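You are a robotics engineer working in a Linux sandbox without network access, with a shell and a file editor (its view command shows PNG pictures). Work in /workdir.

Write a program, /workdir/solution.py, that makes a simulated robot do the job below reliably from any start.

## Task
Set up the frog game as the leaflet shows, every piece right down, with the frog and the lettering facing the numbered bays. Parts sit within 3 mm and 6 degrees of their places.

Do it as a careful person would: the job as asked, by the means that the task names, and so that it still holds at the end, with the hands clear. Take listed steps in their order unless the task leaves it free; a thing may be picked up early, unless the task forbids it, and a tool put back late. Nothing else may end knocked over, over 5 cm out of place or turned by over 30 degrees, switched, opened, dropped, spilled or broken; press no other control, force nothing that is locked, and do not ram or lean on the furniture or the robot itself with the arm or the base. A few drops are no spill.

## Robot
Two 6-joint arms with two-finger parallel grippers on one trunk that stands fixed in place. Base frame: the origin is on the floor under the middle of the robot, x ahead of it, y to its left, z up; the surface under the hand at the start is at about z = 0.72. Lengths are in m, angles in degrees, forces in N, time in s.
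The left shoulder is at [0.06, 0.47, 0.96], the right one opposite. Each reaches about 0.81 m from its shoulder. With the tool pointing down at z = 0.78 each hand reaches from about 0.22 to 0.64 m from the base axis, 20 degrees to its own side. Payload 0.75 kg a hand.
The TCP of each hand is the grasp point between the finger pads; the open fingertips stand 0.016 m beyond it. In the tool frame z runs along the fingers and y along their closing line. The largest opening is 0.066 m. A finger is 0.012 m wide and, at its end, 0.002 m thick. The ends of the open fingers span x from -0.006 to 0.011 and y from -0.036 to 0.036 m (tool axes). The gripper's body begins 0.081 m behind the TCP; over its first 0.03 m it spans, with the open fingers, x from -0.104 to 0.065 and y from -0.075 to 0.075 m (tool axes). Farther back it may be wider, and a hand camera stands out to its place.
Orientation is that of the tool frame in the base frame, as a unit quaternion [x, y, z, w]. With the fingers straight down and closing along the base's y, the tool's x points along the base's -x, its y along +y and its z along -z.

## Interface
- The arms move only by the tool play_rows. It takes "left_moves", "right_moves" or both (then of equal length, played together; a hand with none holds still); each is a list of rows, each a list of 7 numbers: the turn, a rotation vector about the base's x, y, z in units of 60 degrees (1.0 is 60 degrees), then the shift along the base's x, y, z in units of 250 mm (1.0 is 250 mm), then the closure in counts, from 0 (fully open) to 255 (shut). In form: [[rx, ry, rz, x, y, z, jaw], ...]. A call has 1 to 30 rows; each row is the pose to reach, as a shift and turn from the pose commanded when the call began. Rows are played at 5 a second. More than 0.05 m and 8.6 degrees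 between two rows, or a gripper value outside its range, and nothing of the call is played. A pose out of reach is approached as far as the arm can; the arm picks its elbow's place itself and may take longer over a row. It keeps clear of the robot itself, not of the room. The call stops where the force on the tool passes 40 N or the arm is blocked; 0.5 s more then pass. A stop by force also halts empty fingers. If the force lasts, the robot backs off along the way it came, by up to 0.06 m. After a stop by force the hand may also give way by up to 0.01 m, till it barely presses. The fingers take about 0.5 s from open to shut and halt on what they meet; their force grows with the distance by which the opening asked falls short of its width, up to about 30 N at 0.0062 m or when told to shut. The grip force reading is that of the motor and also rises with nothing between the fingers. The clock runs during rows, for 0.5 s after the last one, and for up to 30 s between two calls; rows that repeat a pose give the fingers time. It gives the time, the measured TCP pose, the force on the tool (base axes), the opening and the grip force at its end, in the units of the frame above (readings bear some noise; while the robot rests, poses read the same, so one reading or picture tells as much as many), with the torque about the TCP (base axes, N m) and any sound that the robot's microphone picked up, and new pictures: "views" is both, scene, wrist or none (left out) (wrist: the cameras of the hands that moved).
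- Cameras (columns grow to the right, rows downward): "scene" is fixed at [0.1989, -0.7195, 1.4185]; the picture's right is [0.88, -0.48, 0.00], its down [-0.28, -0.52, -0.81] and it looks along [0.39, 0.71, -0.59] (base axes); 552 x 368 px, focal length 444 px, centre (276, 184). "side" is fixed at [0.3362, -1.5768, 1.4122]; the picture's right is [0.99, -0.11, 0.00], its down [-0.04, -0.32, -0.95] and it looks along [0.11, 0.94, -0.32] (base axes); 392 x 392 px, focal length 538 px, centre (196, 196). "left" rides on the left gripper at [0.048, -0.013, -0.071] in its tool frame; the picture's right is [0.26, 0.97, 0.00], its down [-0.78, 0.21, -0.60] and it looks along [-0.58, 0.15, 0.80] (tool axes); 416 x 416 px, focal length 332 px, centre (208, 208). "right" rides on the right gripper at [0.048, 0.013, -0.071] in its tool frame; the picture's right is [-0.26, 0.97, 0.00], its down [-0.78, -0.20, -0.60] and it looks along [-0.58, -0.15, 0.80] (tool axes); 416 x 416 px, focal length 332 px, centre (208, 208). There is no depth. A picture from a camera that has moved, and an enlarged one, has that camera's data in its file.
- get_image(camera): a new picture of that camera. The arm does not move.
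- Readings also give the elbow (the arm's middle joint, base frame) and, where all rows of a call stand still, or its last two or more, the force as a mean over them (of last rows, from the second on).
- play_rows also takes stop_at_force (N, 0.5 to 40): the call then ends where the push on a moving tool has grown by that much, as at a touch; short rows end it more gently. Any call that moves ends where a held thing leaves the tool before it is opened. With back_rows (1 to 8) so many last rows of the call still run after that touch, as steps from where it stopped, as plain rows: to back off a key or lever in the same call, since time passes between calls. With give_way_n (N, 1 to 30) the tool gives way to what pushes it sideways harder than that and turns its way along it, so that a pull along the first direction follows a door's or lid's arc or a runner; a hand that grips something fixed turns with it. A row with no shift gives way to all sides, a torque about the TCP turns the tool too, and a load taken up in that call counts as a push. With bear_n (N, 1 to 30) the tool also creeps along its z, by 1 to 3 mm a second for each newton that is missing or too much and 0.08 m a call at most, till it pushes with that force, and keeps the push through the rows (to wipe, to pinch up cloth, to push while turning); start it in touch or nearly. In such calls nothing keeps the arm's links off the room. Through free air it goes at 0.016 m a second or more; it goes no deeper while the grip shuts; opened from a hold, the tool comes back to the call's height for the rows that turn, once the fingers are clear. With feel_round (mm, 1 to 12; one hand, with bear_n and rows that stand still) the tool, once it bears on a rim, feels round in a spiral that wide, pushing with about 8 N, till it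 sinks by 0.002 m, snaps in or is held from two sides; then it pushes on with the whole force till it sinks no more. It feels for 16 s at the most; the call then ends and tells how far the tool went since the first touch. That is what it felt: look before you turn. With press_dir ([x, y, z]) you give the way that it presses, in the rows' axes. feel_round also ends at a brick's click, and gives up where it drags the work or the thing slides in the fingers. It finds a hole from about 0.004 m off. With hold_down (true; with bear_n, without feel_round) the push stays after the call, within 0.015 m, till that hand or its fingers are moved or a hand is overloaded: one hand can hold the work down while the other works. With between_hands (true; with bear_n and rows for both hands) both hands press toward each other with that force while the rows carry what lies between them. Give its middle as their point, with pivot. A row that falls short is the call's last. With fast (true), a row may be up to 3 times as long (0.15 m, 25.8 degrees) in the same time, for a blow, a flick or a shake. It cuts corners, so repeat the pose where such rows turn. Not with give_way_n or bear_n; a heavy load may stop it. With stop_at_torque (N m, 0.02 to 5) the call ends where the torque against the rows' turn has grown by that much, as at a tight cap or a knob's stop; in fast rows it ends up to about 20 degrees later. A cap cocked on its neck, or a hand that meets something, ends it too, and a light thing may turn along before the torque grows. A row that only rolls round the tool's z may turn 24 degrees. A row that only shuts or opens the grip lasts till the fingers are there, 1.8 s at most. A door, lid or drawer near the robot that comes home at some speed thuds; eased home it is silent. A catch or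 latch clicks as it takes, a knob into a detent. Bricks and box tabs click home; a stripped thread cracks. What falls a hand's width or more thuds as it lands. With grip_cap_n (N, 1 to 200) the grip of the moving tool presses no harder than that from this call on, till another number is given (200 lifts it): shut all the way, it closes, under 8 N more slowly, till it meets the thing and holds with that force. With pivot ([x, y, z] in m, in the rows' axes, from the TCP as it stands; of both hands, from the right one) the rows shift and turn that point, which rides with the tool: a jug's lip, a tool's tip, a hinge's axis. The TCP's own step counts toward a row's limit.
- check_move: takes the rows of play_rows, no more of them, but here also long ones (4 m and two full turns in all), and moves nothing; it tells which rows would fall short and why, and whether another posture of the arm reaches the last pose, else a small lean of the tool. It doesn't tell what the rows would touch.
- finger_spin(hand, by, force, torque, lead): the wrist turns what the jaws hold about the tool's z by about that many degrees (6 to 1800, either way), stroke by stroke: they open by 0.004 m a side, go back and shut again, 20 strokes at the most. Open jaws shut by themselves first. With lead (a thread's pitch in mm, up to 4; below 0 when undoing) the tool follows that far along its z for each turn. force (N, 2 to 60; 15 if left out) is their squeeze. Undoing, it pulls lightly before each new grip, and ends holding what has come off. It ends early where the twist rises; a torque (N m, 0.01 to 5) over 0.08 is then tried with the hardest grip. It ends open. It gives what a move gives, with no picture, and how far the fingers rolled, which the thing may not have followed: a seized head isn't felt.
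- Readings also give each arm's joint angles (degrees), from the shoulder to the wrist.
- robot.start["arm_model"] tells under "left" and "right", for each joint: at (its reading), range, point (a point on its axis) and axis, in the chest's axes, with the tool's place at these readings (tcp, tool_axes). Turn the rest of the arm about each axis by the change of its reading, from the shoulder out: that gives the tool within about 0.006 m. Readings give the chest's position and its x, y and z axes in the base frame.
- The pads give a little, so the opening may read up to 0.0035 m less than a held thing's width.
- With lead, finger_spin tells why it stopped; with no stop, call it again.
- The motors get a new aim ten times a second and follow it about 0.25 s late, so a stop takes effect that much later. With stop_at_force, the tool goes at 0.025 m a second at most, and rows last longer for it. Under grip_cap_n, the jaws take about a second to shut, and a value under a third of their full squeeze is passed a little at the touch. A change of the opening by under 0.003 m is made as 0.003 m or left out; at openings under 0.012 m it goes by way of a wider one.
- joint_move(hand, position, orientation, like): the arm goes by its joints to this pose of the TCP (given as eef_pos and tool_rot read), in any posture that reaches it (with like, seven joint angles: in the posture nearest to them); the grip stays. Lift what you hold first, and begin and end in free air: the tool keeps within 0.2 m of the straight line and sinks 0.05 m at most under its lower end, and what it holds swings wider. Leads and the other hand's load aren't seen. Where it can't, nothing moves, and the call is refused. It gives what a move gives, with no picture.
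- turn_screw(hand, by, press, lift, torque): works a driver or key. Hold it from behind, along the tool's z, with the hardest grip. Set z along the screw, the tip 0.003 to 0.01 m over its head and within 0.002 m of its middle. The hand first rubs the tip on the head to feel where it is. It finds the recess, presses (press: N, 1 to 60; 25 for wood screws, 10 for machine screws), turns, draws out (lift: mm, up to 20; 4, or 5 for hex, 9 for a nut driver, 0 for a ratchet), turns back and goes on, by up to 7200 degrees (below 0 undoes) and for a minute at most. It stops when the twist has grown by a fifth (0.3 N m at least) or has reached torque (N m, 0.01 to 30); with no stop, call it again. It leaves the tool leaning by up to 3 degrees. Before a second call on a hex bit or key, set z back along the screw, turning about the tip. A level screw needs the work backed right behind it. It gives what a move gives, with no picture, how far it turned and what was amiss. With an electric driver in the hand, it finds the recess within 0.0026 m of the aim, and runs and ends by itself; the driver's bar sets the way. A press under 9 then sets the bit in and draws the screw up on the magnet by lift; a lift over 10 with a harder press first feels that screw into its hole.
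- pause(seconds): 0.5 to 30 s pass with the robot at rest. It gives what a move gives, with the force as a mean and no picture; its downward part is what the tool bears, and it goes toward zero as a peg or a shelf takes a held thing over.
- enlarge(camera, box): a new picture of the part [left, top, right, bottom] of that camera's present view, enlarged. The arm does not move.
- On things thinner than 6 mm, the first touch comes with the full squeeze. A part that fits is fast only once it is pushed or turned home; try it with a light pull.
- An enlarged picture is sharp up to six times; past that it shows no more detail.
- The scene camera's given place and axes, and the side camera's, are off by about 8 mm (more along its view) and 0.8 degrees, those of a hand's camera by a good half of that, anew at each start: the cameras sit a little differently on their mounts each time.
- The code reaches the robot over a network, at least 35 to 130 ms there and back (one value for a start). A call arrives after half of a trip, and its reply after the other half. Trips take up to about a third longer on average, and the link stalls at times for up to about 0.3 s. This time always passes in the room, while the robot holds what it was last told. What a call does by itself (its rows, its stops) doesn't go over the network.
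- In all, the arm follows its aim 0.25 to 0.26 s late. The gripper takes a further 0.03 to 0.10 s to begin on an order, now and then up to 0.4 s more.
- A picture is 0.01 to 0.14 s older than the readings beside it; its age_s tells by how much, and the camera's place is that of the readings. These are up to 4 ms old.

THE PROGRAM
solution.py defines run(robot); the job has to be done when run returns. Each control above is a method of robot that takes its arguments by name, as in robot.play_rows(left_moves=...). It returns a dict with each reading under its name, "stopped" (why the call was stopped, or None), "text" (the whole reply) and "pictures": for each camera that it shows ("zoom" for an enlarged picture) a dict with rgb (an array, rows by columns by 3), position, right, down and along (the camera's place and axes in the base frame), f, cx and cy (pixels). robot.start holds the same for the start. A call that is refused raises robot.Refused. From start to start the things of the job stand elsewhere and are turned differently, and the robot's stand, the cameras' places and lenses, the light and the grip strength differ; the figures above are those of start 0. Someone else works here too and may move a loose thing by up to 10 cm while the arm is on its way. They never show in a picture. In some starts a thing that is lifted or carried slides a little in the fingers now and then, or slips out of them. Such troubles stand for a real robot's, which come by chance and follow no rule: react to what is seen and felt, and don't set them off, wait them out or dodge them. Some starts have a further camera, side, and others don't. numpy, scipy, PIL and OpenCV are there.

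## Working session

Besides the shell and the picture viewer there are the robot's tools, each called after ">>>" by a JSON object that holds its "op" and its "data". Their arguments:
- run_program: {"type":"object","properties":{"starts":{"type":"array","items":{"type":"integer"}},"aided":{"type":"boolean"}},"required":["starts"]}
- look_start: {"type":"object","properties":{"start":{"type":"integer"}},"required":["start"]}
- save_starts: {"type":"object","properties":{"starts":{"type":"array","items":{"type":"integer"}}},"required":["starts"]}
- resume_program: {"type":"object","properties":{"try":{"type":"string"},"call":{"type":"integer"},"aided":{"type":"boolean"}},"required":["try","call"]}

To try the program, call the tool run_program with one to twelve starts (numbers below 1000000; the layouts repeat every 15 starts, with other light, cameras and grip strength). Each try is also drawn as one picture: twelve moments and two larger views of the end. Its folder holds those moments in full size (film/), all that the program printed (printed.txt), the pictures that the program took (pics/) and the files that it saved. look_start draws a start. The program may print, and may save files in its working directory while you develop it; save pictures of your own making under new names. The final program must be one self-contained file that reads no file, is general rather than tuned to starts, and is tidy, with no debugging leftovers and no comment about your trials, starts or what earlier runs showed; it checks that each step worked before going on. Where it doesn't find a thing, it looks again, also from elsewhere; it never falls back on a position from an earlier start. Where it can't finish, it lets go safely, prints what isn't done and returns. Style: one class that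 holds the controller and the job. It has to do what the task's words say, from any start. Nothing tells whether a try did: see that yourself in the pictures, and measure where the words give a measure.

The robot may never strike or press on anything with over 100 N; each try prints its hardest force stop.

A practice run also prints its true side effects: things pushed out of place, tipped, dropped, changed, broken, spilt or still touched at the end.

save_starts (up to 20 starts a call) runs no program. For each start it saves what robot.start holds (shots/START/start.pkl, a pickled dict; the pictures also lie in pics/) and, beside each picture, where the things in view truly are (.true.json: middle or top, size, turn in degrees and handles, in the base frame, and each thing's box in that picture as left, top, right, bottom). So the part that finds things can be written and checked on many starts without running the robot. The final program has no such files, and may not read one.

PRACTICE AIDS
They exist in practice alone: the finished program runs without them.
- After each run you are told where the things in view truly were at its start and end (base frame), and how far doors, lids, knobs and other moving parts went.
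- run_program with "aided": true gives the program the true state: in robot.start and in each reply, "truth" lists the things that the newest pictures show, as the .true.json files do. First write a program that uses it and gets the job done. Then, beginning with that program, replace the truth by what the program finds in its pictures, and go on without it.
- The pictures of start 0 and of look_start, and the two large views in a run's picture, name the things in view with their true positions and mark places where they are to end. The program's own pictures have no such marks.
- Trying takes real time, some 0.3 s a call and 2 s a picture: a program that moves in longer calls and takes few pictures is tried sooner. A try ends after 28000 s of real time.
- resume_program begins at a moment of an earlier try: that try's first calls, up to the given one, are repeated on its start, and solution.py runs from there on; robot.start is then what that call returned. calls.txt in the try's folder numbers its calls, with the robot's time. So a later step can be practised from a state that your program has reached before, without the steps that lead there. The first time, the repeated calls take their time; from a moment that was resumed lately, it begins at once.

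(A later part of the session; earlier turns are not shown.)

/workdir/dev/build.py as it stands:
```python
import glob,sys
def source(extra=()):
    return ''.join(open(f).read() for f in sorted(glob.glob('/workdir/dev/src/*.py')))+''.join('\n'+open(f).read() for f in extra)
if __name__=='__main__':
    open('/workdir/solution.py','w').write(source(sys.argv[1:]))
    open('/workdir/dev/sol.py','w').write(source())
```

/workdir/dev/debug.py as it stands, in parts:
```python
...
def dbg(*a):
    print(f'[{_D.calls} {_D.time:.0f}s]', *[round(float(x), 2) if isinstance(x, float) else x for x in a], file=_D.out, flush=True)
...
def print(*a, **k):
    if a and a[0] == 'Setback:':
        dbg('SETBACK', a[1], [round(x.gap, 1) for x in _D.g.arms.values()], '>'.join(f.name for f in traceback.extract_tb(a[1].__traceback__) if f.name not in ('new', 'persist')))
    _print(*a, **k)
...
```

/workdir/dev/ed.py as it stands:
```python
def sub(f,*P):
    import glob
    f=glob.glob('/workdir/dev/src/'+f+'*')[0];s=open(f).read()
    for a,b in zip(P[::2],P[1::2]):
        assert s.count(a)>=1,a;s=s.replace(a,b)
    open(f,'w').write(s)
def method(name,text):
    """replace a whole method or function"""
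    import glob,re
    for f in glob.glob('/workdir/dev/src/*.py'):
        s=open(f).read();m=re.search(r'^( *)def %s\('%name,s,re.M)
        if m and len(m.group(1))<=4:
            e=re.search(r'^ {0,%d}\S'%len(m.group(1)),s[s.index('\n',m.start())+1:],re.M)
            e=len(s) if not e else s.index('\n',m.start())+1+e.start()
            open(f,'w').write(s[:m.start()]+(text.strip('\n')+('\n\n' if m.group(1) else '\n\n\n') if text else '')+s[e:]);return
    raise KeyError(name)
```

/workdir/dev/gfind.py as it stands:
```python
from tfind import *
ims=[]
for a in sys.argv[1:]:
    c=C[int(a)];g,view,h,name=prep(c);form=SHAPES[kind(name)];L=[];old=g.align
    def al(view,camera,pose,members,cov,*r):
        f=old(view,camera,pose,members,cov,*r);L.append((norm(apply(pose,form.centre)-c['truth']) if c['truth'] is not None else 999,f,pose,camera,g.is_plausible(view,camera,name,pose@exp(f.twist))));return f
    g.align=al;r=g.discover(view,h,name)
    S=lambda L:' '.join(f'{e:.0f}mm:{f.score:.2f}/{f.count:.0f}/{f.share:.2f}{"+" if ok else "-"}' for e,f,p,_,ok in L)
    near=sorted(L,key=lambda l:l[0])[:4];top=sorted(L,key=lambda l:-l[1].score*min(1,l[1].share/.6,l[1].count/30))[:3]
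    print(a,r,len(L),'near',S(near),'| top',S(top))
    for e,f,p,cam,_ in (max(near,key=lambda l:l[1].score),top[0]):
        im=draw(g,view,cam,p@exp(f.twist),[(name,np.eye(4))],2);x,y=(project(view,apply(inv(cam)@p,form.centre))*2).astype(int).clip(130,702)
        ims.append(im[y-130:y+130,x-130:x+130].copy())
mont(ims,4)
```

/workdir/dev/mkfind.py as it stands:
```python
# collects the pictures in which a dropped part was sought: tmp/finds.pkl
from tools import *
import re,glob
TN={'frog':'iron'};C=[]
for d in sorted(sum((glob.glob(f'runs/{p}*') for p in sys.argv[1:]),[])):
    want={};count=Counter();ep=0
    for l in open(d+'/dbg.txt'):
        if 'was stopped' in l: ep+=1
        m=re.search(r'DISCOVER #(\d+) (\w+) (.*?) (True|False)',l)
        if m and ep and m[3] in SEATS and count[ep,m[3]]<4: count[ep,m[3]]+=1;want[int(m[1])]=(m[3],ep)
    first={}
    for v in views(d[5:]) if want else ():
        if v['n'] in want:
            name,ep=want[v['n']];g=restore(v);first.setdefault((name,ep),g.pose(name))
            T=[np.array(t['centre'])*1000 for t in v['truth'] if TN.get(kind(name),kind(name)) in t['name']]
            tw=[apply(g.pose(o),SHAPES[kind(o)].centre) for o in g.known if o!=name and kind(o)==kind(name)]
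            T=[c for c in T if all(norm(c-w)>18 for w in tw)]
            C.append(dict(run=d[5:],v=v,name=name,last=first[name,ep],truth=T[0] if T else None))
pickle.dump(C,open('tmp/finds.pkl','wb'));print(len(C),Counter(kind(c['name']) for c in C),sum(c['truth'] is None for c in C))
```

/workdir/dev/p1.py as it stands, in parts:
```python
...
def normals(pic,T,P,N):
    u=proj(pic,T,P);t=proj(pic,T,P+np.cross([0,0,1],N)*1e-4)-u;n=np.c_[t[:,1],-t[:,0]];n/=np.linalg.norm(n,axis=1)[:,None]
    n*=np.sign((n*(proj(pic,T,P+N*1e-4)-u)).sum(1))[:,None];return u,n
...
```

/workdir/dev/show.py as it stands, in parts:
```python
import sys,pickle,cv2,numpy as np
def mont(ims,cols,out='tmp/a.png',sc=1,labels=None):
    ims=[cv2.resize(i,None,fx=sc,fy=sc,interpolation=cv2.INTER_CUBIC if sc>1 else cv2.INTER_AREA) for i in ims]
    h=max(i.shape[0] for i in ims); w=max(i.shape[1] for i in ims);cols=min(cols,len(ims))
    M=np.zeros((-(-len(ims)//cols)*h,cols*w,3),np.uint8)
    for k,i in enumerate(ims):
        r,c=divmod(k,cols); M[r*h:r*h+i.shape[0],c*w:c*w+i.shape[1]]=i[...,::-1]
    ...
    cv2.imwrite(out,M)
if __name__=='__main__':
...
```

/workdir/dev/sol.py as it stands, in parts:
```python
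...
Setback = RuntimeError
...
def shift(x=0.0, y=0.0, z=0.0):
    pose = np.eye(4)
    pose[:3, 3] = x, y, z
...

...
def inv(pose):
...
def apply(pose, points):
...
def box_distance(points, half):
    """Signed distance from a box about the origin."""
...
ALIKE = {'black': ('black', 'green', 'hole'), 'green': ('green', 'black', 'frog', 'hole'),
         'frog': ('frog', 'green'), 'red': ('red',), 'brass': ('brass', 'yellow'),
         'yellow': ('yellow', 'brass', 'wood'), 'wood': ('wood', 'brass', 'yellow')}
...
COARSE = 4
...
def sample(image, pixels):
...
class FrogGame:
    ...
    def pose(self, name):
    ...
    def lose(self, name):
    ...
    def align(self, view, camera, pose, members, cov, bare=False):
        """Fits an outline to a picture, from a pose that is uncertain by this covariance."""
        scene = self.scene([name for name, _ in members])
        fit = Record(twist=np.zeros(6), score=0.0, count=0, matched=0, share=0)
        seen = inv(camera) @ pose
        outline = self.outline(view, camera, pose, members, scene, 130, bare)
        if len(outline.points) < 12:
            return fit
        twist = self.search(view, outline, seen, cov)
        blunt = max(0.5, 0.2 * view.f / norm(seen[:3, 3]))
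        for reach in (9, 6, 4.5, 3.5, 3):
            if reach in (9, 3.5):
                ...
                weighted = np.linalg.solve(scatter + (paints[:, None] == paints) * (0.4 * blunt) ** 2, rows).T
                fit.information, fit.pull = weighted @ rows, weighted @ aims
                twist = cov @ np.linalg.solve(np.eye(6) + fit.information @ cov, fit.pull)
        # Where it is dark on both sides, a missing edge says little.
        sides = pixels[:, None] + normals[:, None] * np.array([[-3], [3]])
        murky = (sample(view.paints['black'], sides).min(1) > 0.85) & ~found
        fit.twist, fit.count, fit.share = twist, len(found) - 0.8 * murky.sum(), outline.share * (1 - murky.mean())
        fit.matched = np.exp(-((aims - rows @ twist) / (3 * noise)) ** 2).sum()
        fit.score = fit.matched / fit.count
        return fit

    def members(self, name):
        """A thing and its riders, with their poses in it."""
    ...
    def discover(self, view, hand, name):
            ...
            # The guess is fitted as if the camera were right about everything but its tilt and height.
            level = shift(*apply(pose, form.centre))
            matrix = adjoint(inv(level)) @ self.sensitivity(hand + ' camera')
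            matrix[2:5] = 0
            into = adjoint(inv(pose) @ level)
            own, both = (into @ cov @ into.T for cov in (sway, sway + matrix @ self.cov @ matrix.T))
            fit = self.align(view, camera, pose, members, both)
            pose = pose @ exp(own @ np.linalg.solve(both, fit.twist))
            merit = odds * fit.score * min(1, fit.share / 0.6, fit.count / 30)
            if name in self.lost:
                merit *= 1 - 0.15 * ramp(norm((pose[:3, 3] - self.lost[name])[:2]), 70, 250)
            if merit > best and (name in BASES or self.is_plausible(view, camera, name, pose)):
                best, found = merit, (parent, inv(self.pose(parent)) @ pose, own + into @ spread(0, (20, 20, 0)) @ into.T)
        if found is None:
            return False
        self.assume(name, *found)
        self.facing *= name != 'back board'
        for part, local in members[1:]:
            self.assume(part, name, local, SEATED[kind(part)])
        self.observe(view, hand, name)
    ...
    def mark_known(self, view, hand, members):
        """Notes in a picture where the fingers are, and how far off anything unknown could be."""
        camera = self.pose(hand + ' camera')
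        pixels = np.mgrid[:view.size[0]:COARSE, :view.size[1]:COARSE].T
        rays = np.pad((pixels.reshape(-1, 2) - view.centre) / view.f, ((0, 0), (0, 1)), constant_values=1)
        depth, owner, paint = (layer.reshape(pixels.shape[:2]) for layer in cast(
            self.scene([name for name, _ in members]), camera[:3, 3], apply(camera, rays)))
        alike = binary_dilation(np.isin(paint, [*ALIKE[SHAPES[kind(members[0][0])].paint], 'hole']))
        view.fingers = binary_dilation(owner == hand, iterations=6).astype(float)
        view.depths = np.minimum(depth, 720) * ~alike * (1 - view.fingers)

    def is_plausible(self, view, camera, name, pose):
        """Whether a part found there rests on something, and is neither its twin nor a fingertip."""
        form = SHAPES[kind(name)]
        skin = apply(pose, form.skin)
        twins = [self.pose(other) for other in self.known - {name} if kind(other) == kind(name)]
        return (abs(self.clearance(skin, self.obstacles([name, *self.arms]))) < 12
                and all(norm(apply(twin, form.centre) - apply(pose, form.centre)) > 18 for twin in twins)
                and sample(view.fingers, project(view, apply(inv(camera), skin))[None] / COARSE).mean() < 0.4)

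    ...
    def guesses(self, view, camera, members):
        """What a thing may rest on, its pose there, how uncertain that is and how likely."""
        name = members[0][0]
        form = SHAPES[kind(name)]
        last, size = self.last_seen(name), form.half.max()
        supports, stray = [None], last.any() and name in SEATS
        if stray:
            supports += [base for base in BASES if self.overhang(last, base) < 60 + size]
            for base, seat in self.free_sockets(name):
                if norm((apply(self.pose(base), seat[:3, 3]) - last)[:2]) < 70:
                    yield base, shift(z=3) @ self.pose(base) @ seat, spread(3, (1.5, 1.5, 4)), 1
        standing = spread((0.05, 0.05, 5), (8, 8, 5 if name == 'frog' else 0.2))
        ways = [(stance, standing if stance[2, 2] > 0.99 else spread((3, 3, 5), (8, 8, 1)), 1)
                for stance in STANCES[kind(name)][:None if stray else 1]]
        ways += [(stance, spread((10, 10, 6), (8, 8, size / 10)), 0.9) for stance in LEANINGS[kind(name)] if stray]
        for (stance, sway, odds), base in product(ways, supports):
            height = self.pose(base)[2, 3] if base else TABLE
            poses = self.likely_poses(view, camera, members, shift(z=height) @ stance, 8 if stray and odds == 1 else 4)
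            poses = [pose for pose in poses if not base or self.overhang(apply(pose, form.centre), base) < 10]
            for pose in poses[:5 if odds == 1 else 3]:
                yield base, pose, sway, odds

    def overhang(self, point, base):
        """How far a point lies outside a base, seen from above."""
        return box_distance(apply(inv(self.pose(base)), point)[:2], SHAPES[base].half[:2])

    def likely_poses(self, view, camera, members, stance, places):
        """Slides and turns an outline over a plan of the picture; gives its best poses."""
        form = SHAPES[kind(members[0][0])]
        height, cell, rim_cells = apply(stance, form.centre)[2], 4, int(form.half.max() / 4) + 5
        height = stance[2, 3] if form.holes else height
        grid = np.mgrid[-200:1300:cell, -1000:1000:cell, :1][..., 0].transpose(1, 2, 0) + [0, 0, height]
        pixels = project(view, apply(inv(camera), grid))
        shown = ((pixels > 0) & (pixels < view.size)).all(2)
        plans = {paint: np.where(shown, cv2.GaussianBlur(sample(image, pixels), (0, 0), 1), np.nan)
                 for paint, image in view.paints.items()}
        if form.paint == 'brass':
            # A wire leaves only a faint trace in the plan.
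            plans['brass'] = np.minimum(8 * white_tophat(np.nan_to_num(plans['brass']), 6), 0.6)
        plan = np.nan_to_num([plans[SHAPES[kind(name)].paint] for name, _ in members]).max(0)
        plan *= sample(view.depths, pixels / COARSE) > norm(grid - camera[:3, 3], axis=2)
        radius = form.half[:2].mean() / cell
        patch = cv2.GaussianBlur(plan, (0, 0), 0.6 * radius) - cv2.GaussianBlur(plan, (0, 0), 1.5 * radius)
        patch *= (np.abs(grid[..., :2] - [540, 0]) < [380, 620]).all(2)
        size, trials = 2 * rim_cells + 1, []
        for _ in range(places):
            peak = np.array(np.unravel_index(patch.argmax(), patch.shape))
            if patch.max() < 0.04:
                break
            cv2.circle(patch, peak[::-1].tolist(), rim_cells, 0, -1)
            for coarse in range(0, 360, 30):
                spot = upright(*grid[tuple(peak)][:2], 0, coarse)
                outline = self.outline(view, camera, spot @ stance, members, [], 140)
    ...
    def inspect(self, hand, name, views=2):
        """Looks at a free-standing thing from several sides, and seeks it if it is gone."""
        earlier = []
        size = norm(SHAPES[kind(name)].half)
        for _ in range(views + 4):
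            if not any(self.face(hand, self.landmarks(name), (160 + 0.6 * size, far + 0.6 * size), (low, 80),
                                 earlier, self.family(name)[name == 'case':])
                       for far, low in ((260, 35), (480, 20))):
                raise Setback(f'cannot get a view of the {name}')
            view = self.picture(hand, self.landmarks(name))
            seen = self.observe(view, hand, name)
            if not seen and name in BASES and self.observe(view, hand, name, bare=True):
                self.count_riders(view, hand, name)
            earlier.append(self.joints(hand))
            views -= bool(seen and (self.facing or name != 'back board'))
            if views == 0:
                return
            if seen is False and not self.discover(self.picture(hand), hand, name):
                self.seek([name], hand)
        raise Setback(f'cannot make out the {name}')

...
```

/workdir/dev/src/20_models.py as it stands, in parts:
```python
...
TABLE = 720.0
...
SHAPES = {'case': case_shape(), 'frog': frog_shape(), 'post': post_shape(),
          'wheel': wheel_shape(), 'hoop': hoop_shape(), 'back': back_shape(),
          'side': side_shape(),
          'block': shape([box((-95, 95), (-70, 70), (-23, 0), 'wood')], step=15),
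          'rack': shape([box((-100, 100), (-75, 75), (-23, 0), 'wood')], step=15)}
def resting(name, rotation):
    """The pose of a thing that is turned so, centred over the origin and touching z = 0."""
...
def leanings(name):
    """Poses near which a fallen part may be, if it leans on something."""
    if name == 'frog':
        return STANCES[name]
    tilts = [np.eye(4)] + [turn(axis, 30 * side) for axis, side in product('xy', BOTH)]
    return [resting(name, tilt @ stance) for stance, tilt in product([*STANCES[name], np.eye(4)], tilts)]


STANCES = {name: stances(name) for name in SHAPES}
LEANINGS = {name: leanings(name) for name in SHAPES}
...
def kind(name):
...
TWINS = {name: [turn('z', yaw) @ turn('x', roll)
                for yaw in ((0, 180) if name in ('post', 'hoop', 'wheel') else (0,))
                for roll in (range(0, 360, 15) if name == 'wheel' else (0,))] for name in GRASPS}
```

>>> {"op": "run_program", "data": {"starts": [240,241,242,244,247,252], "aided": true}}

```text
start 240: the program ran to its end; ended at 1226 s after 438 calls; force stops 0; side effects: none; picture: runs/038_start240/film.png
truly, at the start (base frame, m): frog game case middle [0.503, 0.09, 0.751], turned 3.0 degrees; back board middle [0.582, 0.419, 0.795], turned -75.0 degrees; side board middle [0.529, 0.404, 0.778], turned -75.0 degrees; side board middle [0.476, 0.389, 0.778], turned -75.0 degrees; brass hoop middle [0.443, -0.202, 0.763], turned -108.0 degrees; mill post middle [0.527, -0.203, 0.758], turned -108.0 degrees; brass hoop middle [0.416, -0.288, 0.763], turned -108.0 degrees; mill post middle [0.512, -0.25, 0.758], turned -108.0 degrees; mill wheel middle [0.53, -0.09, 0.735], turned -174.0 degrees; iron frog middle [0.779, -0.269, 0.765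], turned 12.0 degrees; fittings block middle [0.472, -0.259, 0.731], turned -108.0 degrees; board rack middle [0.529, 0.404, 0.731], turned -75.0 degrees
truly, at the end (base frame, m): frog game case middle [0.383, 0.048, 0.751], turned 17.0 degrees; back board middle [0.584, 0.423, 0.795], turned -75.0 degrees; side board middle [0.531, 0.408, 0.778], turned -75.0 degrees; side board middle [0.478, 0.394, 0.778], turned -75.0 degrees; brass hoop middle [0.325, -0.035, 0.802], turned 17.0 degrees; mill post middle [0.374, -0.028, 0.797], turned 18.0 degrees; brass hoop middle [0.478, 0.012, 0.802], turned 17.0 degrees; mill post middle [0.596, -0.459, 0.724], turned 105.0 degrees; mill wheel middle [0.53, -0.09, 0.735], turned -174.0 degrees; iron frog middle [0.779, -0.269, 0.765], turned 12.0 degrees; fittings block middle [0.472, -0.259, 0.731], turned -108.0 degrees; board rack middle [0.531, 0.409, 0.731], turned -75.0 degrees
Setback: the right arm was stopped
Setback: cannot make out the post 2
Setback: the post 2 is not where it was
Setback: the post 2 is not where it was
Setback: cannot get at the post 2
FAILED post 2
Setback: the right arm was stopped
Setback: the right arm was stopped
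Setback: the right arm was stopped
calls 438 pics 151 cpu 321

start 241: the program ran to its end; ended at 1775 s after 517 calls; force stops 0; side effects: none; picture: runs/038_start241/film.png
truly, at the start (base frame, m): frog game case middle [0.47, -0.042, 0.751], turned 80.0 degrees; back board middle [0.716, 0.306, 0.795], turned -79.0 degrees; side board middle [0.662, 0.295, 0.778], turned -79.0 degrees; side board middle [0.608, 0.284, 0.778], turned -79.0 degrees; brass hoop middle [0.514, -0.284, 0.763], turned -100.0 degrees; mill post middle [0.597, -0.274, 0.758], turned -100.0 degrees; brass hoop middle [0.498, -0.373, 0.763], turned -100.0 degrees; mill post middle [0.589, -0.323, 0.758], turned -100.0 degrees; mill wheel middle [0.702, -0.284, 0.735], turned 16.0 degrees; iron frog middle [0.405, -0.281, 0.765], turned -14.0 degrees
truly, at the end (base frame, m): frog game case middle [0.365, -0.092, 0.751], turned 69.0 degrees; back board middle [0.716, 0.306, 0.795], turned -79.0 degrees; side board middle [0.662, 0.295, 0.778], turned -79.0 degrees; side board middle [0.608, 0.284, 0.778], turned -79.0 degrees; brass hoop middle [0.452, -0.04, 0.802], turned -111.0 degrees; mill post middle [0.419, -0.147, 0.797], turned 69.0 degrees; brass hoop middle [0.586, -0.169, 0.725], turned -42.0 degrees; mill post middle [0.441, -0.089, 0.797], turned -112.0 degrees; mill wheel middle [0.702, -0.284, 0.735], turned 16.0 degrees; iron frog middle [0.395, -0.304, 0.765], turned -8.0 degrees
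Setback: the right arm was stopped
Setback: the right arm was stopped
Setback: the right arm was stopped
Setback: the hoop 1 has left the block
Setback: the right arm was stopped
Setback: the hoop 1 has turned in the fingers
Setback: the hoop 1 has turned in the fingers
Setback: the hoop 1 has turned in the fingers
FAILED hoop 1
calls 517 pics 176 cpu 702

start 242: the program ran to its end; ended at 1672 s after 566 calls; force stops 0; side effects: none; picture: runs/038_start242/film.png
truly, at the start (base frame, m): frog game case middle [0.536, -0.022, 0.751], turned -91.0 degrees; back board middle [0.594, 0.265, 0.795], turned -106.0 degrees; side board middle [0.542, 0.28, 0.778], turned -106.0 degrees; side board middle [0.489, 0.295, 0.778], turned -106.0 degrees; brass hoop middle [0.386, -0.232, 0.763], turned -92.0 degrees; mill post middle [0.467, -0.21, 0.758], turned -92.0 degrees; brass hoop middle [0.383, -0.322, 0.763], turned -92.0 degrees; mill post middle [0.465, -0.26, 0.758], turned -92.0 degrees; mill wheel middle [0.735, -0.305, 0.735], turned 77.0 degrees; iron frog middle [0.566, -0.394, 0.765], turned -89.0 degrees; fittings block middle [0.43, -0.279, 0.731], turned -92.0 degrees; board rack middle [0.542, 0.28, 0.731], turned -106.0 degrees
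truly, at the end (base frame, m): frog game case middle [0.441, -0.05, 0.751], turned -88.0 degrees; back board middle [0.594, 0.265, 0.795], turned -106.0 degrees; side board middle [0.542, 0.28, 0.778], turned -106.0 degrees; side board middle [0.489, 0.295, 0.778], turned -106.0 degrees; brass hoop middle [0.376, 0.028, 0.802], turned 92.0 degrees; mill post middle [0.46, -0.214, 0.758], turned -88.0 degrees; brass hoop middle [0.382, -0.132, 0.802], turned -88.0 degrees; mill post middle [0.461, -0.264, 0.758], turned -89.0 degrees; mill wheel middle [0.735, -0.305, 0.735], turned 77.0 degrees; iron frog middle [0.566, -0.394, 0.765], turned -89.0 degrees; fittings block middle [0.427, -0.285, 0.731], turned -88.0 degrees
Setback: the right arm was stopped
Setback: cannot make out the post 1
Setback: the post 1 is not where it was
Setback: the post 1 is not where it was
Setback: the post 1 is not where it was
FAILED post 1
Setback: the right arm was stopped
Setback: cannot make out the post 2
Setback: cannot make out the post 2
Setback: cannot make out the post 2
Setback: cannot make out the post 2
FAILED post 2
Setback: the right arm was stopped
Setback: the hoop 1 is not where it was
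Setback: the right arm was stopped
Setback: the hoop 1 did not go in
Setback: the right arm was stopped
calls 566 pics 191 cpu 415

start 244: the program ran to its end; ended at 1263 s after 470 calls; force stops 0; side effects: none; picture: runs/038_start244/film.png
truly, at the start (base frame, m): frog game case middle [0.385, 0.062, 0.751], turned 177.0 degrees; back board middle [0.576, 0.388, 0.795], turned -97.0 degrees; side board middle [0.522, 0.395, 0.778], turned -97.0 degrees; side board middle [0.467, 0.402, 0.778], turned -97.0 degrees; brass hoop middle [0.449, -0.135, 0.763], turned -98.0 degrees; mill post middle [0.531, -0.121, 0.758], turned -98.0 degrees; brass hoop middle [0.437, -0.225, 0.763], turned -98.0 degrees; mill post middle [0.525, -0.171, 0.758], turned -98.0 degrees; mill wheel middle [0.647, -0.213, 0.735], turned 112.0 degrees; iron frog middle [0.57, -0.329, 0.765], turned -75.0 degrees; fittings block middle [0.487, -0.186, 0.731], turned -98.0 degrees; board rack middle [0.522, 0.395, 0.731], turned -97.0 degrees
truly, at the end (base frame, m): frog game case middle [0.385, 0.062, 0.751], turned 177.0 degrees; back board middle [0.576, 0.388, 0.795], turned -97.0 degrees; side board middle [0.522, 0.395, 0.778], turned -97.0 degrees; side board middle [0.467, 0.402, 0.778], turned -97.0 degrees; brass hoop middle [0.467, 0.121, 0.802], turned -3.0 degrees; mill post middle [0.419, 0.131, 0.797], turned -3.0 degrees; brass hoop middle [0.308, 0.128, 0.802], turned 177.0 degrees; mill post middle [0.357, 0.134, 0.797], turned -2.0 degrees; mill wheel middle [0.647, -0.213, 0.735], turned 112.0 degrees; iron frog middle [0.57, -0.329, 0.765], turned -75.0 degrees; board rack middle [0.522, 0.395, 0.731], turned -97.0 degrees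; fittings block middle [0.486, -0.187, 0.731], turned -97.0 degrees
Setback: the right arm was stopped
Setback: the right arm was stopped
Setback: the right arm was stopped
Setback: the hoop 1 did not go in
Setback: the right arm does not reach
Setback: the right arm was stopped
calls 470 pics 152 cpu 205

start 247: the program ran to its end; ended at 1580 s after 528 calls; force stops 0; side effects: none; picture: runs/038_start247/film.png
truly, at the start (base frame, m): frog game case middle [0.547, 0.036, 0.751], turned -95.0 degrees; back board middle [0.531, 0.361, 0.795], turned -93.0 degrees; side board middle [0.476, 0.364, 0.778], turned -93.0 degrees; side board middle [0.421, 0.367, 0.778], turned -93.0 degrees; brass hoop middle [0.45, -0.202, 0.763], turned -98.0 degrees; mill post middle [0.533, -0.188, 0.758], turned -98.0 degrees; brass hoop middle [0.438, -0.291, 0.763], turned -98.0 degrees; mill post middle [0.526, -0.237, 0.758], turned -98.0 degrees; mill wheel middle [0.672, -0.223, 0.735], turned 69.0 degrees; iron frog middle [0.284, 0.004, 0.765], turned 97.0 degrees; fittings block middle [0.489, -0.252, 0.731], turned -98.0 degrees; board rack middle [0.476, 0.364, 0.731], turned -93.0 degrees
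truly, at the end (base frame, m): frog game case middle [0.456, 0.008, 0.751], turned -70.0 degrees; back board middle [0.531, 0.361, 0.795], turned -93.0 degrees; side board middle [0.476, 0.364, 0.778], turned -93.0 degrees; side board middle [0.421, 0.367, 0.778], turned -93.0 degrees; brass hoop middle [0.37, 0.063, 0.802], turned 110.0 degrees; mill post middle [0.57, -0.113, 0.724], turned -165.0 degrees; brass hoop middle [0.425, -0.088, 0.802], turned 109.0 degrees; mill post middle [0.401, -0.045, 0.797], turned -67.0 degrees; mill wheel middle [0.672, -0.223, 0.735], turned 69.0 degrees; iron frog middle [0.284, 0.004, 0.765], turned 97.0 degrees; fittings block middle [0.558, -0.289, 0.731], turned -74.0 degrees
Setback: the right arm was stopped
Setback: cannot make out the post 1
Setback: cannot make out the post 1
Setback: cannot get at the post 1
Setback: cannot get at the post 1
FAILED post 1
Setback: the right arm was stopped
Setback: cannot make out the post 2
Setback: cannot make out the post 2
Setback: cannot make out the post 2
Setback: the right arm was stopped
Setback: the right arm was stopped
calls 528 pics 188 cpu 396

start 252: the program ran to its end; ended at 5908 s after 943 calls; force stops 0; side effects: none; picture: runs/038_start252/film.png
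truly, at the start (base frame, m): frog game case middle [0.38, 0.058, 0.751], turned -99.0 degrees; back board middle [0.574, 0.37, 0.795], turned -109.0 degrees; side board middle [0.522, 0.387, 0.778], turned -109.0 degrees; side board middle [0.469, 0.405, 0.778], turned -109.0 degrees; brass hoop middle [0.579, -0.245, 0.763], turned -82.0 degrees; mill post middle [0.655, -0.209, 0.758], turned -82.0 degrees; brass hoop middle [0.591, -0.334, 0.763], turned -82.0 degrees; mill post middle [0.662, -0.259, 0.758], turned -82.0 degrees; mill wheel middle [0.458, -0.198, 0.735], turned -78.0 degrees; iron frog middle [0.319, -0.173, 0.765], turned 168.0 degrees; board rack middle [0.522, 0.387, 0.731], turned -109.0 degrees
truly, at the end (base frame, m): frog game case middle [0.365, 0.001, 0.751], turned -90.0 degrees; back board middle [0.574, 0.37, 0.795], turned -109.0 degrees; side board middle [0.522, 0.387, 0.778], turned -109.0 degrees; side board middle [0.469, 0.405, 0.778], turned -109.0 degrees; brass hoop middle [0.152, -0.073, 0.723], turned -112.0 degrees; mill post middle [0.296, 0.032, 0.797], turned -90.0 degrees; brass hoop middle [0.303, -0.079, 0.802], turned -90.0 degrees; mill post middle [0.504, -0.285, 0.747], turned 119.0 degrees; mill wheel middle [0.458, -0.197, 0.735], turned -82.0 degrees; iron frog middle [0.314, -0.2, 0.767], turned 168.0 degrees; fittings block middle [0.513, -0.367, 0.731], turned -68.0 degrees
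Setback: the right arm was stopped
Setback: the right arm was stopped
Setback: the right arm was stopped
Setback: cannot make out the post 2
Setback: cannot make out the post 2
Setback: cannot make out the post 2
FAILED post 2
Setback: the right arm was stopped
Setback: cannot find: hoop 1
Setback: the right hand does not get to its place
Setback: the right arm was stopped
Setback: cannot find: hoop 1
FAILED hoop 1
Setback: the right arm was stopped
calls 943 pics 369 cpu 4016
```

```bash
cd /workdir && cat > dev/ep.sh <<'E'
#!/bin/bash
# ep.sh RUN 'part' maxlines : the looks at a part after its drop
sed -n "/INJECT $2/,\$p" runs/$1/dbg.txt | grep -E "$2|SLIDE" | grep -v ADVANCE | sed -E 's/ +/ /g; s/( [0-9.]+\/[0-9.]+){4,}/ .../; s/\/([0-9]+)\.[0-9]+/\/\1/g; s/ [0-9]+s\]/]/; s/ \[[-0-9. ]+\] err/ err/; s/ (right|left) / /; s/ [0-9.]+s$//; s/go>.*//' | sed "s/$2 //" | grep -v 'obs.*\.\.\.' | cut -c1-${W:-100} | head -$3
E
chmod +x dev/ep.sh; dev/ep.sh 038_start242 'post 1' 26; echo; dev/ep.sh 038_start240 'post 2' 24
```

```text
[57] INJECT (475.3,-206.4,789.8 y-1.6)
[69] DISCOVER #22 True err [-12.8 54.9 -30.4] yaw 11.9 tilt 0
[71] obs #23 None 0.00/0 err [-12.8 54.9 -30.4] yaw 11.9 tilt 0
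[73] obs #24 None 0.00/0 err [-12.8 54.9 -30.4] yaw 11.9 tilt 0
[76] obs #25 None 0.00/0 err [-12.8 54.9 -30.4] yaw 11.9 tilt 0
[78] obs #26 False 0.27/43 0.98/14 err [-12.8 54.9 -30.4] yaw 11.9 tilt 0
[79] DISCOVER #27 True err [-33.2 28.9 0.2] yaw 4.5 tilt 0
[82] obs #28 None 0.25/16 err [-33.2 28.9 0.2] yaw 4.5 tilt 0
[85] obs #29 None 0.00/0 err [-33.2 28.9 0.2] yaw 4.5 tilt 0
[87] obs #30 None 0.00/0 err [-33.2 28.9 0.2] yaw 4.5 tilt 0
[87] SETBACK cannot make out the [66.0, 66.0] take_stock>inspect
[95] obs #34 True 0.36/55 0.99/29 err [-8.9 52.2 -8.5] yaw 3.7 tilt 0
[95] TAKE w 22 cost 7.0 z [-0.06 0.81 -0.58] (456.7,-154.2,735.0 y0.7)
[98] SETBACK the is not where it was [66.0, 38.0] 
[105] TAKE w 22 cost 7.0 z [-0.06 0.81 -0.58] (456.7,-154.2,735.0 y0.7)
[108] SETBACK the is not where it was [66.0, 38.0] 
[115] TAKE w 22 cost 7.0 z [-0.06 0.81 -0.58] (456.7,-154.1,735.0 y0.7)
[118] SETBACK the is not where it was [66.0, 38.0] 
[181] SLIDE case case w 35 at [ 1.55 -102. 2.8 ] (542.0,-19.4,782.1 y-90.5) -> (435.5,-40.8,782.1 y-

[59] INJECT (509.5,-241.4,857.3 y-13.5)
[69] DISCOVER #23 True err [-125. 160.5 -28.7] yaw 41.1 tilt 0
[71] obs #24 None 0.00/0 err [-125. 160.5 -28.7] yaw 41.1 tilt 0
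[73] obs #25 None 0.00/0 err [-125. 160.5 -28.7] yaw 41.1 tilt 0
[76] obs #26 None 0.00/0 err [-125. 160.5 -28.7] yaw 41.1 tilt 0
[78] obs #27 None 0.28/17 err [-125. 160.5 -28.7] yaw 41.1 tilt 0
[80] obs #28 False 0.00/66 0.00/0 err [-125. 160.5 -28.7] yaw 41.1 tilt 0
[81] DISCOVER #29 True err [-62.9 51.1 9.5] yaw -15.3 tilt 0
[84] obs #30 False 0.05/74 0.00/55 err [-62.9 51.1 9.5] yaw -15.3 tilt 0
[85] DISCOVER #31 True err [-108.2 11.5 -4.1] yaw -7.3 tilt 0
[89] obs #32 False 0.00/96 0.00/79 err [-108.2 11.5 -4.1] yaw -7.3 tilt 0
[90] DISCOVER #33 False ... err [-108.2 11.5 -4.1] yaw -7.3 tilt 0
[92] DISCOVER #34 True err [ 5.6 -4. 5.1] yaw -3.3 tilt 0
[92] SETBACK cannot make out the [66.1, 66.1] take_stock>inspect
[100] obs #38 False 0.05/113 0.05/104 err [ 5.7 -3.9 5.1] yaw -3.3 tilt 0
[101] DISCOVER #39 True err [-1.8 -4.1 -0.2] yaw -0.8 tilt 117
[103] obs #40 True 0.75/129 err [-2.3 -4. -0.2] yaw -0.2 tilt 117
[103] SLIDE case case w 39 at [-76. 10. 3.] (501.8,86.4,782.1 y2.6) -> (354.5,16.1,782.1 y13.5)
[119] obs #44 True 0.75/114 0.74/114 err [-2.2 -4. -0.3] yaw 0.0 tilt 117
[119] TAKE w 22 cost 3.64 z [-0.13 0.01 -0.99] (539.6,-301.3,743.6 y-97.0)
[122] obs #45 True 0.93/124 err [-2.4 -4. -0.3] yaw 0.0 tilt 117
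[124] obs #46 True 0.93/131 err [-2.3 -4.1 -0.2] yaw -0.0 tilt 117
[128] STAND (595.5,-476.9,724.0 y15.9)
[133] obs #47 True 0.96/79 err [-3.4 -3.9 0.7] yaw -8.6 tilt 86
```

```bash
cd /workdir && export OMP_NUM_THREADS=1 && python3 dev/mkfind.py 031 035 036 037 038 && python3 - <<'E'
import sys;sys.path.insert(0,'dev')
from tfind import *
print(' '.join(f"{i}={c['run'][-3:]}#{c['v']['n']}" for i,c in enumerate(C) if c['run'][:3]=='038' and kind(c['name'])=='post'))
E
```

```text
131 Counter({'hoop': 51, 'post': 48, 'side': 12, 'back': 8, 'frog': 6, 'wheel': 6}) 2
66=240#23 67=240#29 68=240#31 69=240#33 70=240#94 73=241#23 74=241#43 75=241#45 76=241#61 77=241#71 78=241#81 90=242#22 91=242#27 92=242#48 100=244#22 101=244#25 102=244#45 103=244#47 108=247#23 109=247#27 110=247#41 111=247#45 112=247#65 113=247#68 114=247#70 115=247#75 118=252#26 119=252#29 120=252#65 121=252#81
```

```bash
cd /workdir && export OMP_NUM_THREADS=1 && sed -i 's/;ims.append(im\[y-130/XX/; s/im=draw(g,view,cam,p@exp(f.twist),\[(name,np.eye(4))\],2);x,y=(project(view,apply(inv(cam)@p,/im=draw(g,view,cam,p@exp(f.twist),[(name,np.eye(4))],2);x,y=(project(view,apply(inv(cam)@p@exp(f.twist),/; s/top=sorted(L,key=lambda l:-l\[1\].score\*/top=sorted(L,key=lambda l:-l[1].score*l[4]*/' dev/gfind.py && python3 dev/gfind.py 66 67 90 91 108 109
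```

```text
66 True 125 near 8mm:0.68/71/0.79+ 8mm:0.58/76/0.82+ 8mm:0.33/47/0.49+ 8mm:0.33/83/0.82+ | top 294mm:0.99/32/1.00+ 294mm:0.98/31/1.00+ 10mm:0.84/105/0.95+
67 True 152 near 69mm:0.00/0/0.00+ 166mm:0.48/149/1.00+ 166mm:0.46/147/1.00+ 168mm:0.45/137/1.00+ | top 280mm:0.99/35/0.86+ 176mm:0.92/54/1.00+ 280mm:0.91/47/0.72+
90 True 140 near 8mm:0.83/60/1.00+ 14mm:0.30/105/0.95+ 26mm:0.29/91/0.91+ 26mm:0.75/58/0.99+ | top 63mm:0.99/68/0.58+ 8mm:0.83/60/1.00+ 26mm:0.75/58/0.99+
91 True 39 near 8mm:0.76/80/0.88+ 23mm:0.51/76/0.96+ 30mm:0.45/74/0.92+ 30mm:0.49/61/0.90+ | top 52mm:0.99/40/1.00+ 41mm:0.76/41/1.00+ 8mm:0.76/80/0.88+
108 True 120 near 5mm:0.62/83/1.00+ 9mm:0.56/78/1.00+ 18mm:0.34/88/0.96+ 18mm:0.31/61/0.90+ | top 59mm:0.99/36/0.83+ 120mm:0.88/28/0.53+ 29mm:0.98/31/0.42+
109 True 116 near 95mm:0.07/66/0.88+ 95mm:0.05/56/0.86+ 97mm:0.05/51/1.00+ 97mm:0.02/102/1.00+ | top 129mm:0.85/35/0.85+ 118mm:0.82/39/0.84+ 270mm:0.68/59/0.97+
```

View /workdir/tmp/a.png

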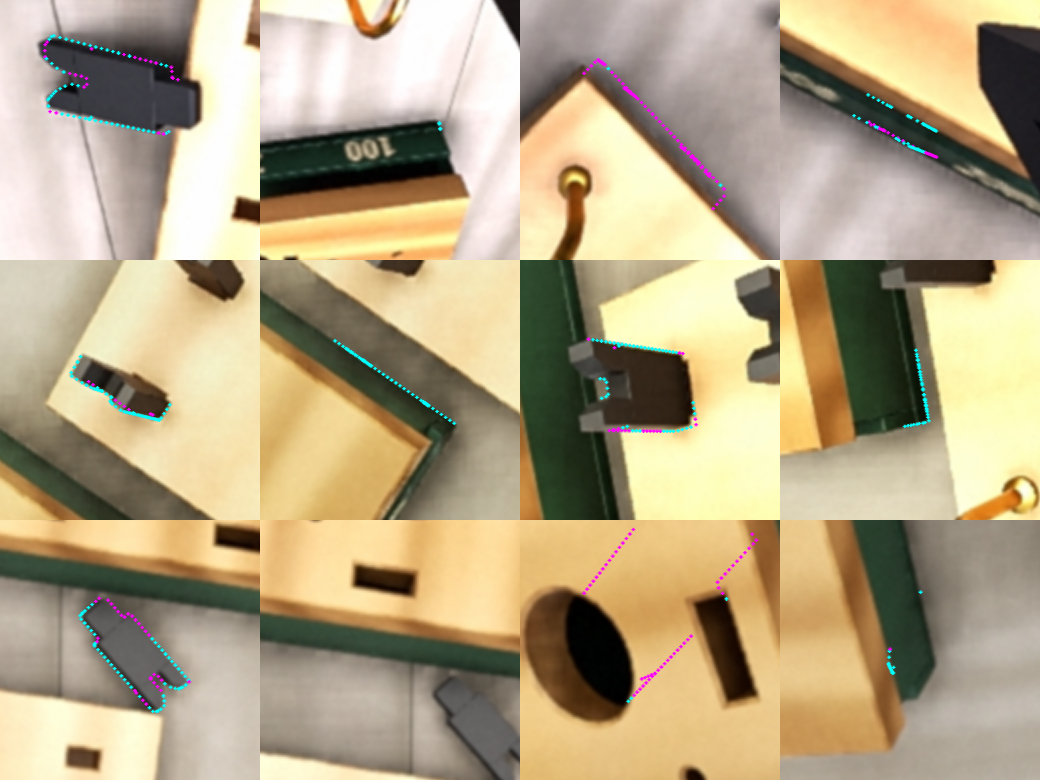

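```bash
cd /workdir && export OMP_NUM_THREADS=1 && cat > tmp/e.py <<'E'
import sys;sys.path.insert(0,'dev')
from ed import *
sub('20','''    return [resting(name, tilt @ stance) for stance, tilt in product([*STANCES[name], np.eye(4)], tilts)]
''','''    turns = [tilt @ stance for stance, tilt in product([*STANCES[name], np.eye(4)], tilts)]
    if name in SYMMETRIC:
        turns = {(*np.abs(rotation[2, :2]).round(1), rotation[2, 2] > -0.2): rotation for rotation in turns}.values()
    return [resting(name, rotation) for rotation in turns]
''','''STANCES = {''',"""SYMMETRIC = ('post', 'hoop', 'wheel')
STANCES = {""","if name in ('post', 'hoop', 'wheel') else","if name in SYMMETRIC else")
sub('40','matched=0, share=0)','matched=0, share=0, closure=0)','''        fit.score = fit''','''        fit.closure = 1 - norm(normals[found].sum(0)) / max(found.sum(), 1)
        fit.score = fit''')
sub('45','''        """Notes in a picture where the fingers are, and how far off anything unknown could be."""''','''        """Notes in a picture what could be mistaken for a thing, and how far off that can be."""''',
'''        alike = binary_dilation(np.isin(paint, [*ALIKE[SHAPES[kind(members[0][0])].paint], 'hole']))
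        view.fingers = binary_dilation(owner == hand, iterations=6).astype(float)
        view.depths = np.minimum(depth, 720) * ~alike * (1 - view.fingers)
''','''        alike = np.isin(paint, ALIKE[SHAPES[kind(members[0][0])].paint]) & (paint != 'hole')
        view.decoys = 1.0 * (binary_dilation(alike, iterations=2) | binary_dilation(owner == hand, iterations=6))
        view.depths = np.minimum(depth, 720) * ~binary_dilation(paint == 'hole') * (1 - view.decoys)
''','''and is neither its twin nor a fingertip."""''','''and is neither its twin nor a decoy."""''','sample(view.fingers,','sample(view.decoys,','/ COARSE).mean() < 0.4','/ COARSE).mean() < 0.5',
'min(1, fit.share / 0.6, fit.count / 30)','min(1, fit.share / 0.6, fit.count / 30, fit.closure / 0.5)',
'''            height = self.pose(base)[2, 3] if base else TABLE
            poses = self.likely_poses(view, camera, members, shift(z=height) @ stance, 8 if stray and odds == 1 else 4)
            poses = [pose for pose in poses if not base or self.overhang(apply(pose, form.centre), base) < 10]
''','''            poses = self.likely_poses(view, camera, members, base, stance, 2 if odds < 1 else 7 if stray else 4)
            poses = [pose for pose in poses if not base or self.overhang(apply(pose, form.centre), base) < 10]
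''','def likely_poses(self, view, camera, members, stance, places):','def likely_poses(self, view, camera, members, base, stance, places):',
'''        form = SHAPES[kind(members[0][0])]
        height, cell''','''        form = SHAPES[kind(members[0][0])]
        paints = {'hole', *(solid.paint for name, _ in members for solid in SHAPES[kind(name)].solids)}
        stance = shift(z=self.pose(base)[2, 3] if base else TABLE) @ stance
        height, cell''','for paint, image in view.paints.items()}','for paint, image in view.paints.items() if paint in paints}',
'''        patch *= (np.abs(grid[..., :2] - [540, 0]) < [380, 620]).all(2)
''','''        patch *= self.overhang(grid, base) < 15 if base else (np.abs(grid[..., :2] - [520, 0]) < [400, 620]).all(2)
''','''box_distance(apply(inv(self.pose(base)), point)[:2], SHAPES''','''box_distance(apply(inv(self.pose(base)), point)[..., :2], SHAPES''',
'''        raise Setback(f'cannot make out the {name}')''','''        if name in self.lost:
            self.lose(name)
        raise Setback(f'cannot make out the {name}')''')
E
python3 tmp/e.py; python3 -c "
import sys;sys.path.insert(0,'dev')
from tools import *
print({k:len(v) for k,v in LEANINGS.items()})"; time python3 dev/tfind.py post hoop wheel
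```

```text
{'case': 10, 'frog': 10, 'post': 11, 'wheel': 3, 'hoop': 7, 'back': 15, 'side': 15, 'block': 10, 'rack': 10}
Counter({('post', 'ok'): 32, ('hoop', 'MISS'): 29, ('hoop', 'ok'): 20, ('post', 'MISS'): 12, ('post', 'FALSE'): 4, ('wheel', 'ok'): 3, ('hoop', 'FALSE'): 2, ('wheel', 'FALSE'): 2, ('wheel', 'MISS'): 1}) mean s 8.0
32:MISS 33:MISS 34:MISS 35:FALSE67 41:MISS 45:MISS 49:MISS 50:MISS 53:FALSE999 56:MISS 57:MISS 61:FALSE999 67:FALSE186 68:MISS 69:MISS 73:MISS 78:MISS 79:MISS 80:MISS 81:MISS 82:MISS 83:MISS 84:MISS 85:MISS 88:MISS 89:MISS 90:MISS 92:FALSE45 95:MISS 96:MISS 97:MISS 98:MISS 105:MISS 106:MISS 108:MISS 109:MISS 111:FALSE67 112:MISS 113:FALSE564 114:MISS 115:MISS 122:MISS 123:MISS 124:MISS 125:MISS 126:MISS 127:MISS 128:MISS 129:MISS 130:FALSE480
real	7m53.425s
user	13m42.522s
sys	0m21.786s
```

```bash
cd /workdir && export OMP_NUM_THREADS=1 && sed -i "s/for e,f,p,cam,_ in (max(near,key=lambda l:l\[1\].score),top\[0\]):/for e,f,p,cam,_ in (max(near,key=lambda l:l[1].score),):/; s/apply(inv(cam)@p@exp(f.twist),form.centre)/apply(inv(cam),c['truth'])/; s/{f.share:.2f}/{f.share:.1f}c{f.closure:.1f}/; s/,'| top',S(top))/)/; s/key=lambda l:l\[0\])\[:4\]/key=lambda l:max(l[0],15)-l[1].score)[:2]/" dev/gfind.py && python3 dev/gfind.py 73 90 108 112 79 82 88 95 97 105 122 126
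```

```text
73 False 48 near 8mm:0.78/45/1.0c0.3- 3mm:0.75/53/1.0c0.7-
90 False 145 near 8mm:0.83/60/1.0c0.2+ 15mm:0.87/36/1.0c0.1+
108 False 120 near 28mm:0.16/114/1.0c0.9+ 29mm:0.99/16/0.2c0.0-
112 False 145 near 7mm:0.74/57/1.0c0.1+ 3mm:0.73/58/1.0c0.1+
79 False 63 near 94mm:0.00/0/0.0c0.0+ 95mm:0.00/0/0.0c0.0+
82 False 63 near 30mm:0.41/95/0.6c0.7- 43mm:0.28/77/0.4c0.8-
88 False 93 near 3mm:0.46/152/0.7c0.8+ 16mm:0.33/145/0.7c0.9+
95 False 50 near 6mm:0.50/176/0.8c0.9+ 7mm:0.48/179/0.8c0.9+
97 False 63 near 6mm:0.59/225/1.0c1.0+ 6mm:0.58/226/1.0c1.0+
105 False 63 near 18mm:0.77/97/0.4c0.9+ 35mm:0.47/131/1.0c0.6+
122 False 62 near 10mm:0.68/100/0.6c0.9+ 12mm:0.62/93/0.5c1.0-
126 False 63 near 5mm:0.78/62/0.4c1.0- 5mm:0.72/63/0.4c0.9-
```

View /workdir/tmp/a.png

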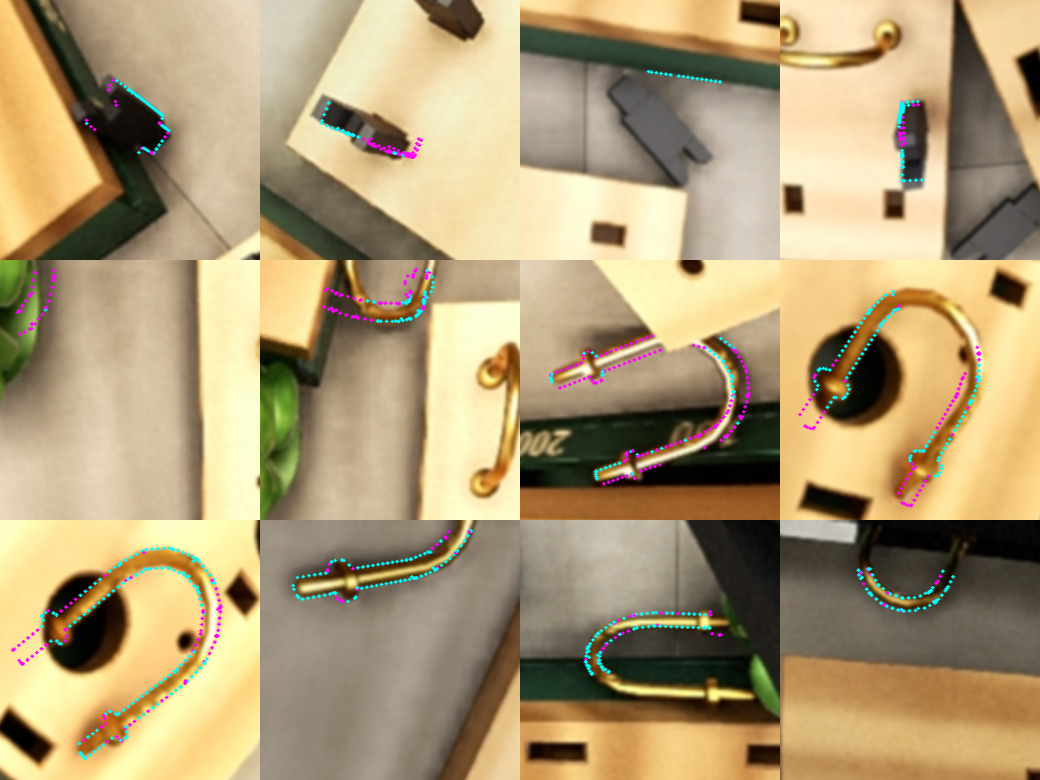

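```bash
cd /workdir && export OMP_NUM_THREADS=1 && cat > tmp/e.py <<'E'
import sys;sys.path.insert(0,'dev')
from ed import *
sub('45','fit.closure / 0.5)','0.85 + 0.3 * fit.closure)','''        shown = ((pixels > 0) & (pixels < view.size)).all(2)
''','''        shown = ((pixels > 0) & (pixels < view.size)).all(2) & (sample(view.decoys, pixels / COARSE) < 0.5)
''')
E
python3 tmp/e.py; time python3 dev/tfind.py post; dev/ep.sh 038_start240 'post 2' 50 | tail -n +24 | cut -c1-90 | head -20
```

```text
Counter({('post', 'ok'): 33, ('post', 'MISS'): 9, ('post', 'FALSE'): 6}) mean s 7.4
38:FALSE34 49:MISS 50:MISS 67:FALSE169 68:FALSE178 69:MISS 73:MISS 78:MISS 92:MISS 109:MISS 111:FALSE62 112:FALSE21 113:FALSE562 114:MISS 115:MISS
[133] obs #47 True 0.96/79 err [-3.4 -3.9 0.7] yaw -8.6 tilt 86
[141] obs #48 True 0.85/148 err [-3.9 -4. -0.1] yaw 0.3 tilt 90
[141] TAKE w 22 cost 4.44 z [ 0.13 -0.48 -0.87] (596.0,-477.5,723.8 y15.3)
[144] obs #49 False 0.27/121 0.18/104 err [-3.9 -4. -0.1] yaw 0.3 tilt 90
[144] SETBACK the is not where it was [66.1, 38.0] 
[149] obs #51 False 0.32/138 0.32/138 err [-3.9 -4. -0.1] yaw 0.3 tilt 90
[150] DISCOVER #52 False ... err [-3.9 -4. -0.1] yaw 0.3 tilt 90
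[152] DISCOVER #53 False ... err [-3.9 -4. -0.1] yaw 0.3 tilt 90
[154] DISCOVER #54 False ... err [-3.9 -4. -0.1] yaw 0.3 tilt 90
[156] DISCOVER #55 False ... err [-3.9 -4. -0.1] yaw 0.3 tilt 90
[158] DISCOVER #56 True err [-134.5 97.5 7.8] yaw -33.8 tilt 90
[160] obs #57 False 0.03/119 0.00/105 err [-134.5 97.5 7.8] yaw -33.8 tilt 90
[161] DISCOVER #58 True err [137.4 169.1 14.6] yaw -27.6 tilt 90
[164] obs #59 False 0.02/60 0.13/59 err [137.4 169.1 14.6] yaw -27.6 tilt 90
[165] DISCOVER #60 True err [-3.8 -6.1 -0.4] yaw -0.2 tilt 90
[167] obs #61 True 0.90/138 err [-3.3 -4.8 -0.6] yaw 0.5 tilt 90
[171] obs #63 True 0.81/132 err [-3.6 -4.6 -0.6] yaw 0.3 tilt 90
[171] TAKE w 22 cost 4.44 z [ 0.13 -0.47 -0.87] (596.3,-478.1,723.2 y-164.7)
[175] obs #64 False 0.23/127 0.02/51 err [-3.6 -4.6 -0.6] yaw 0.3 tilt 90
[175] SETBACK the is not where it was [66.1, 38.0] 
real	3m53.640s
user	5m48.627s
sys	0m9.107s
```

```bash
cd /workdir && export OMP_NUM_THREADS=1 && SC=.7 COLS=4 python3 dev/view.py 038_start240 48:=post_2 49:=post_2 49:@black 51:=post_2 53 56:?post_2 58:?post_2 63:=post_2
```

```text
['56', '?post_2'] True
['58', '?post_2'] True
```

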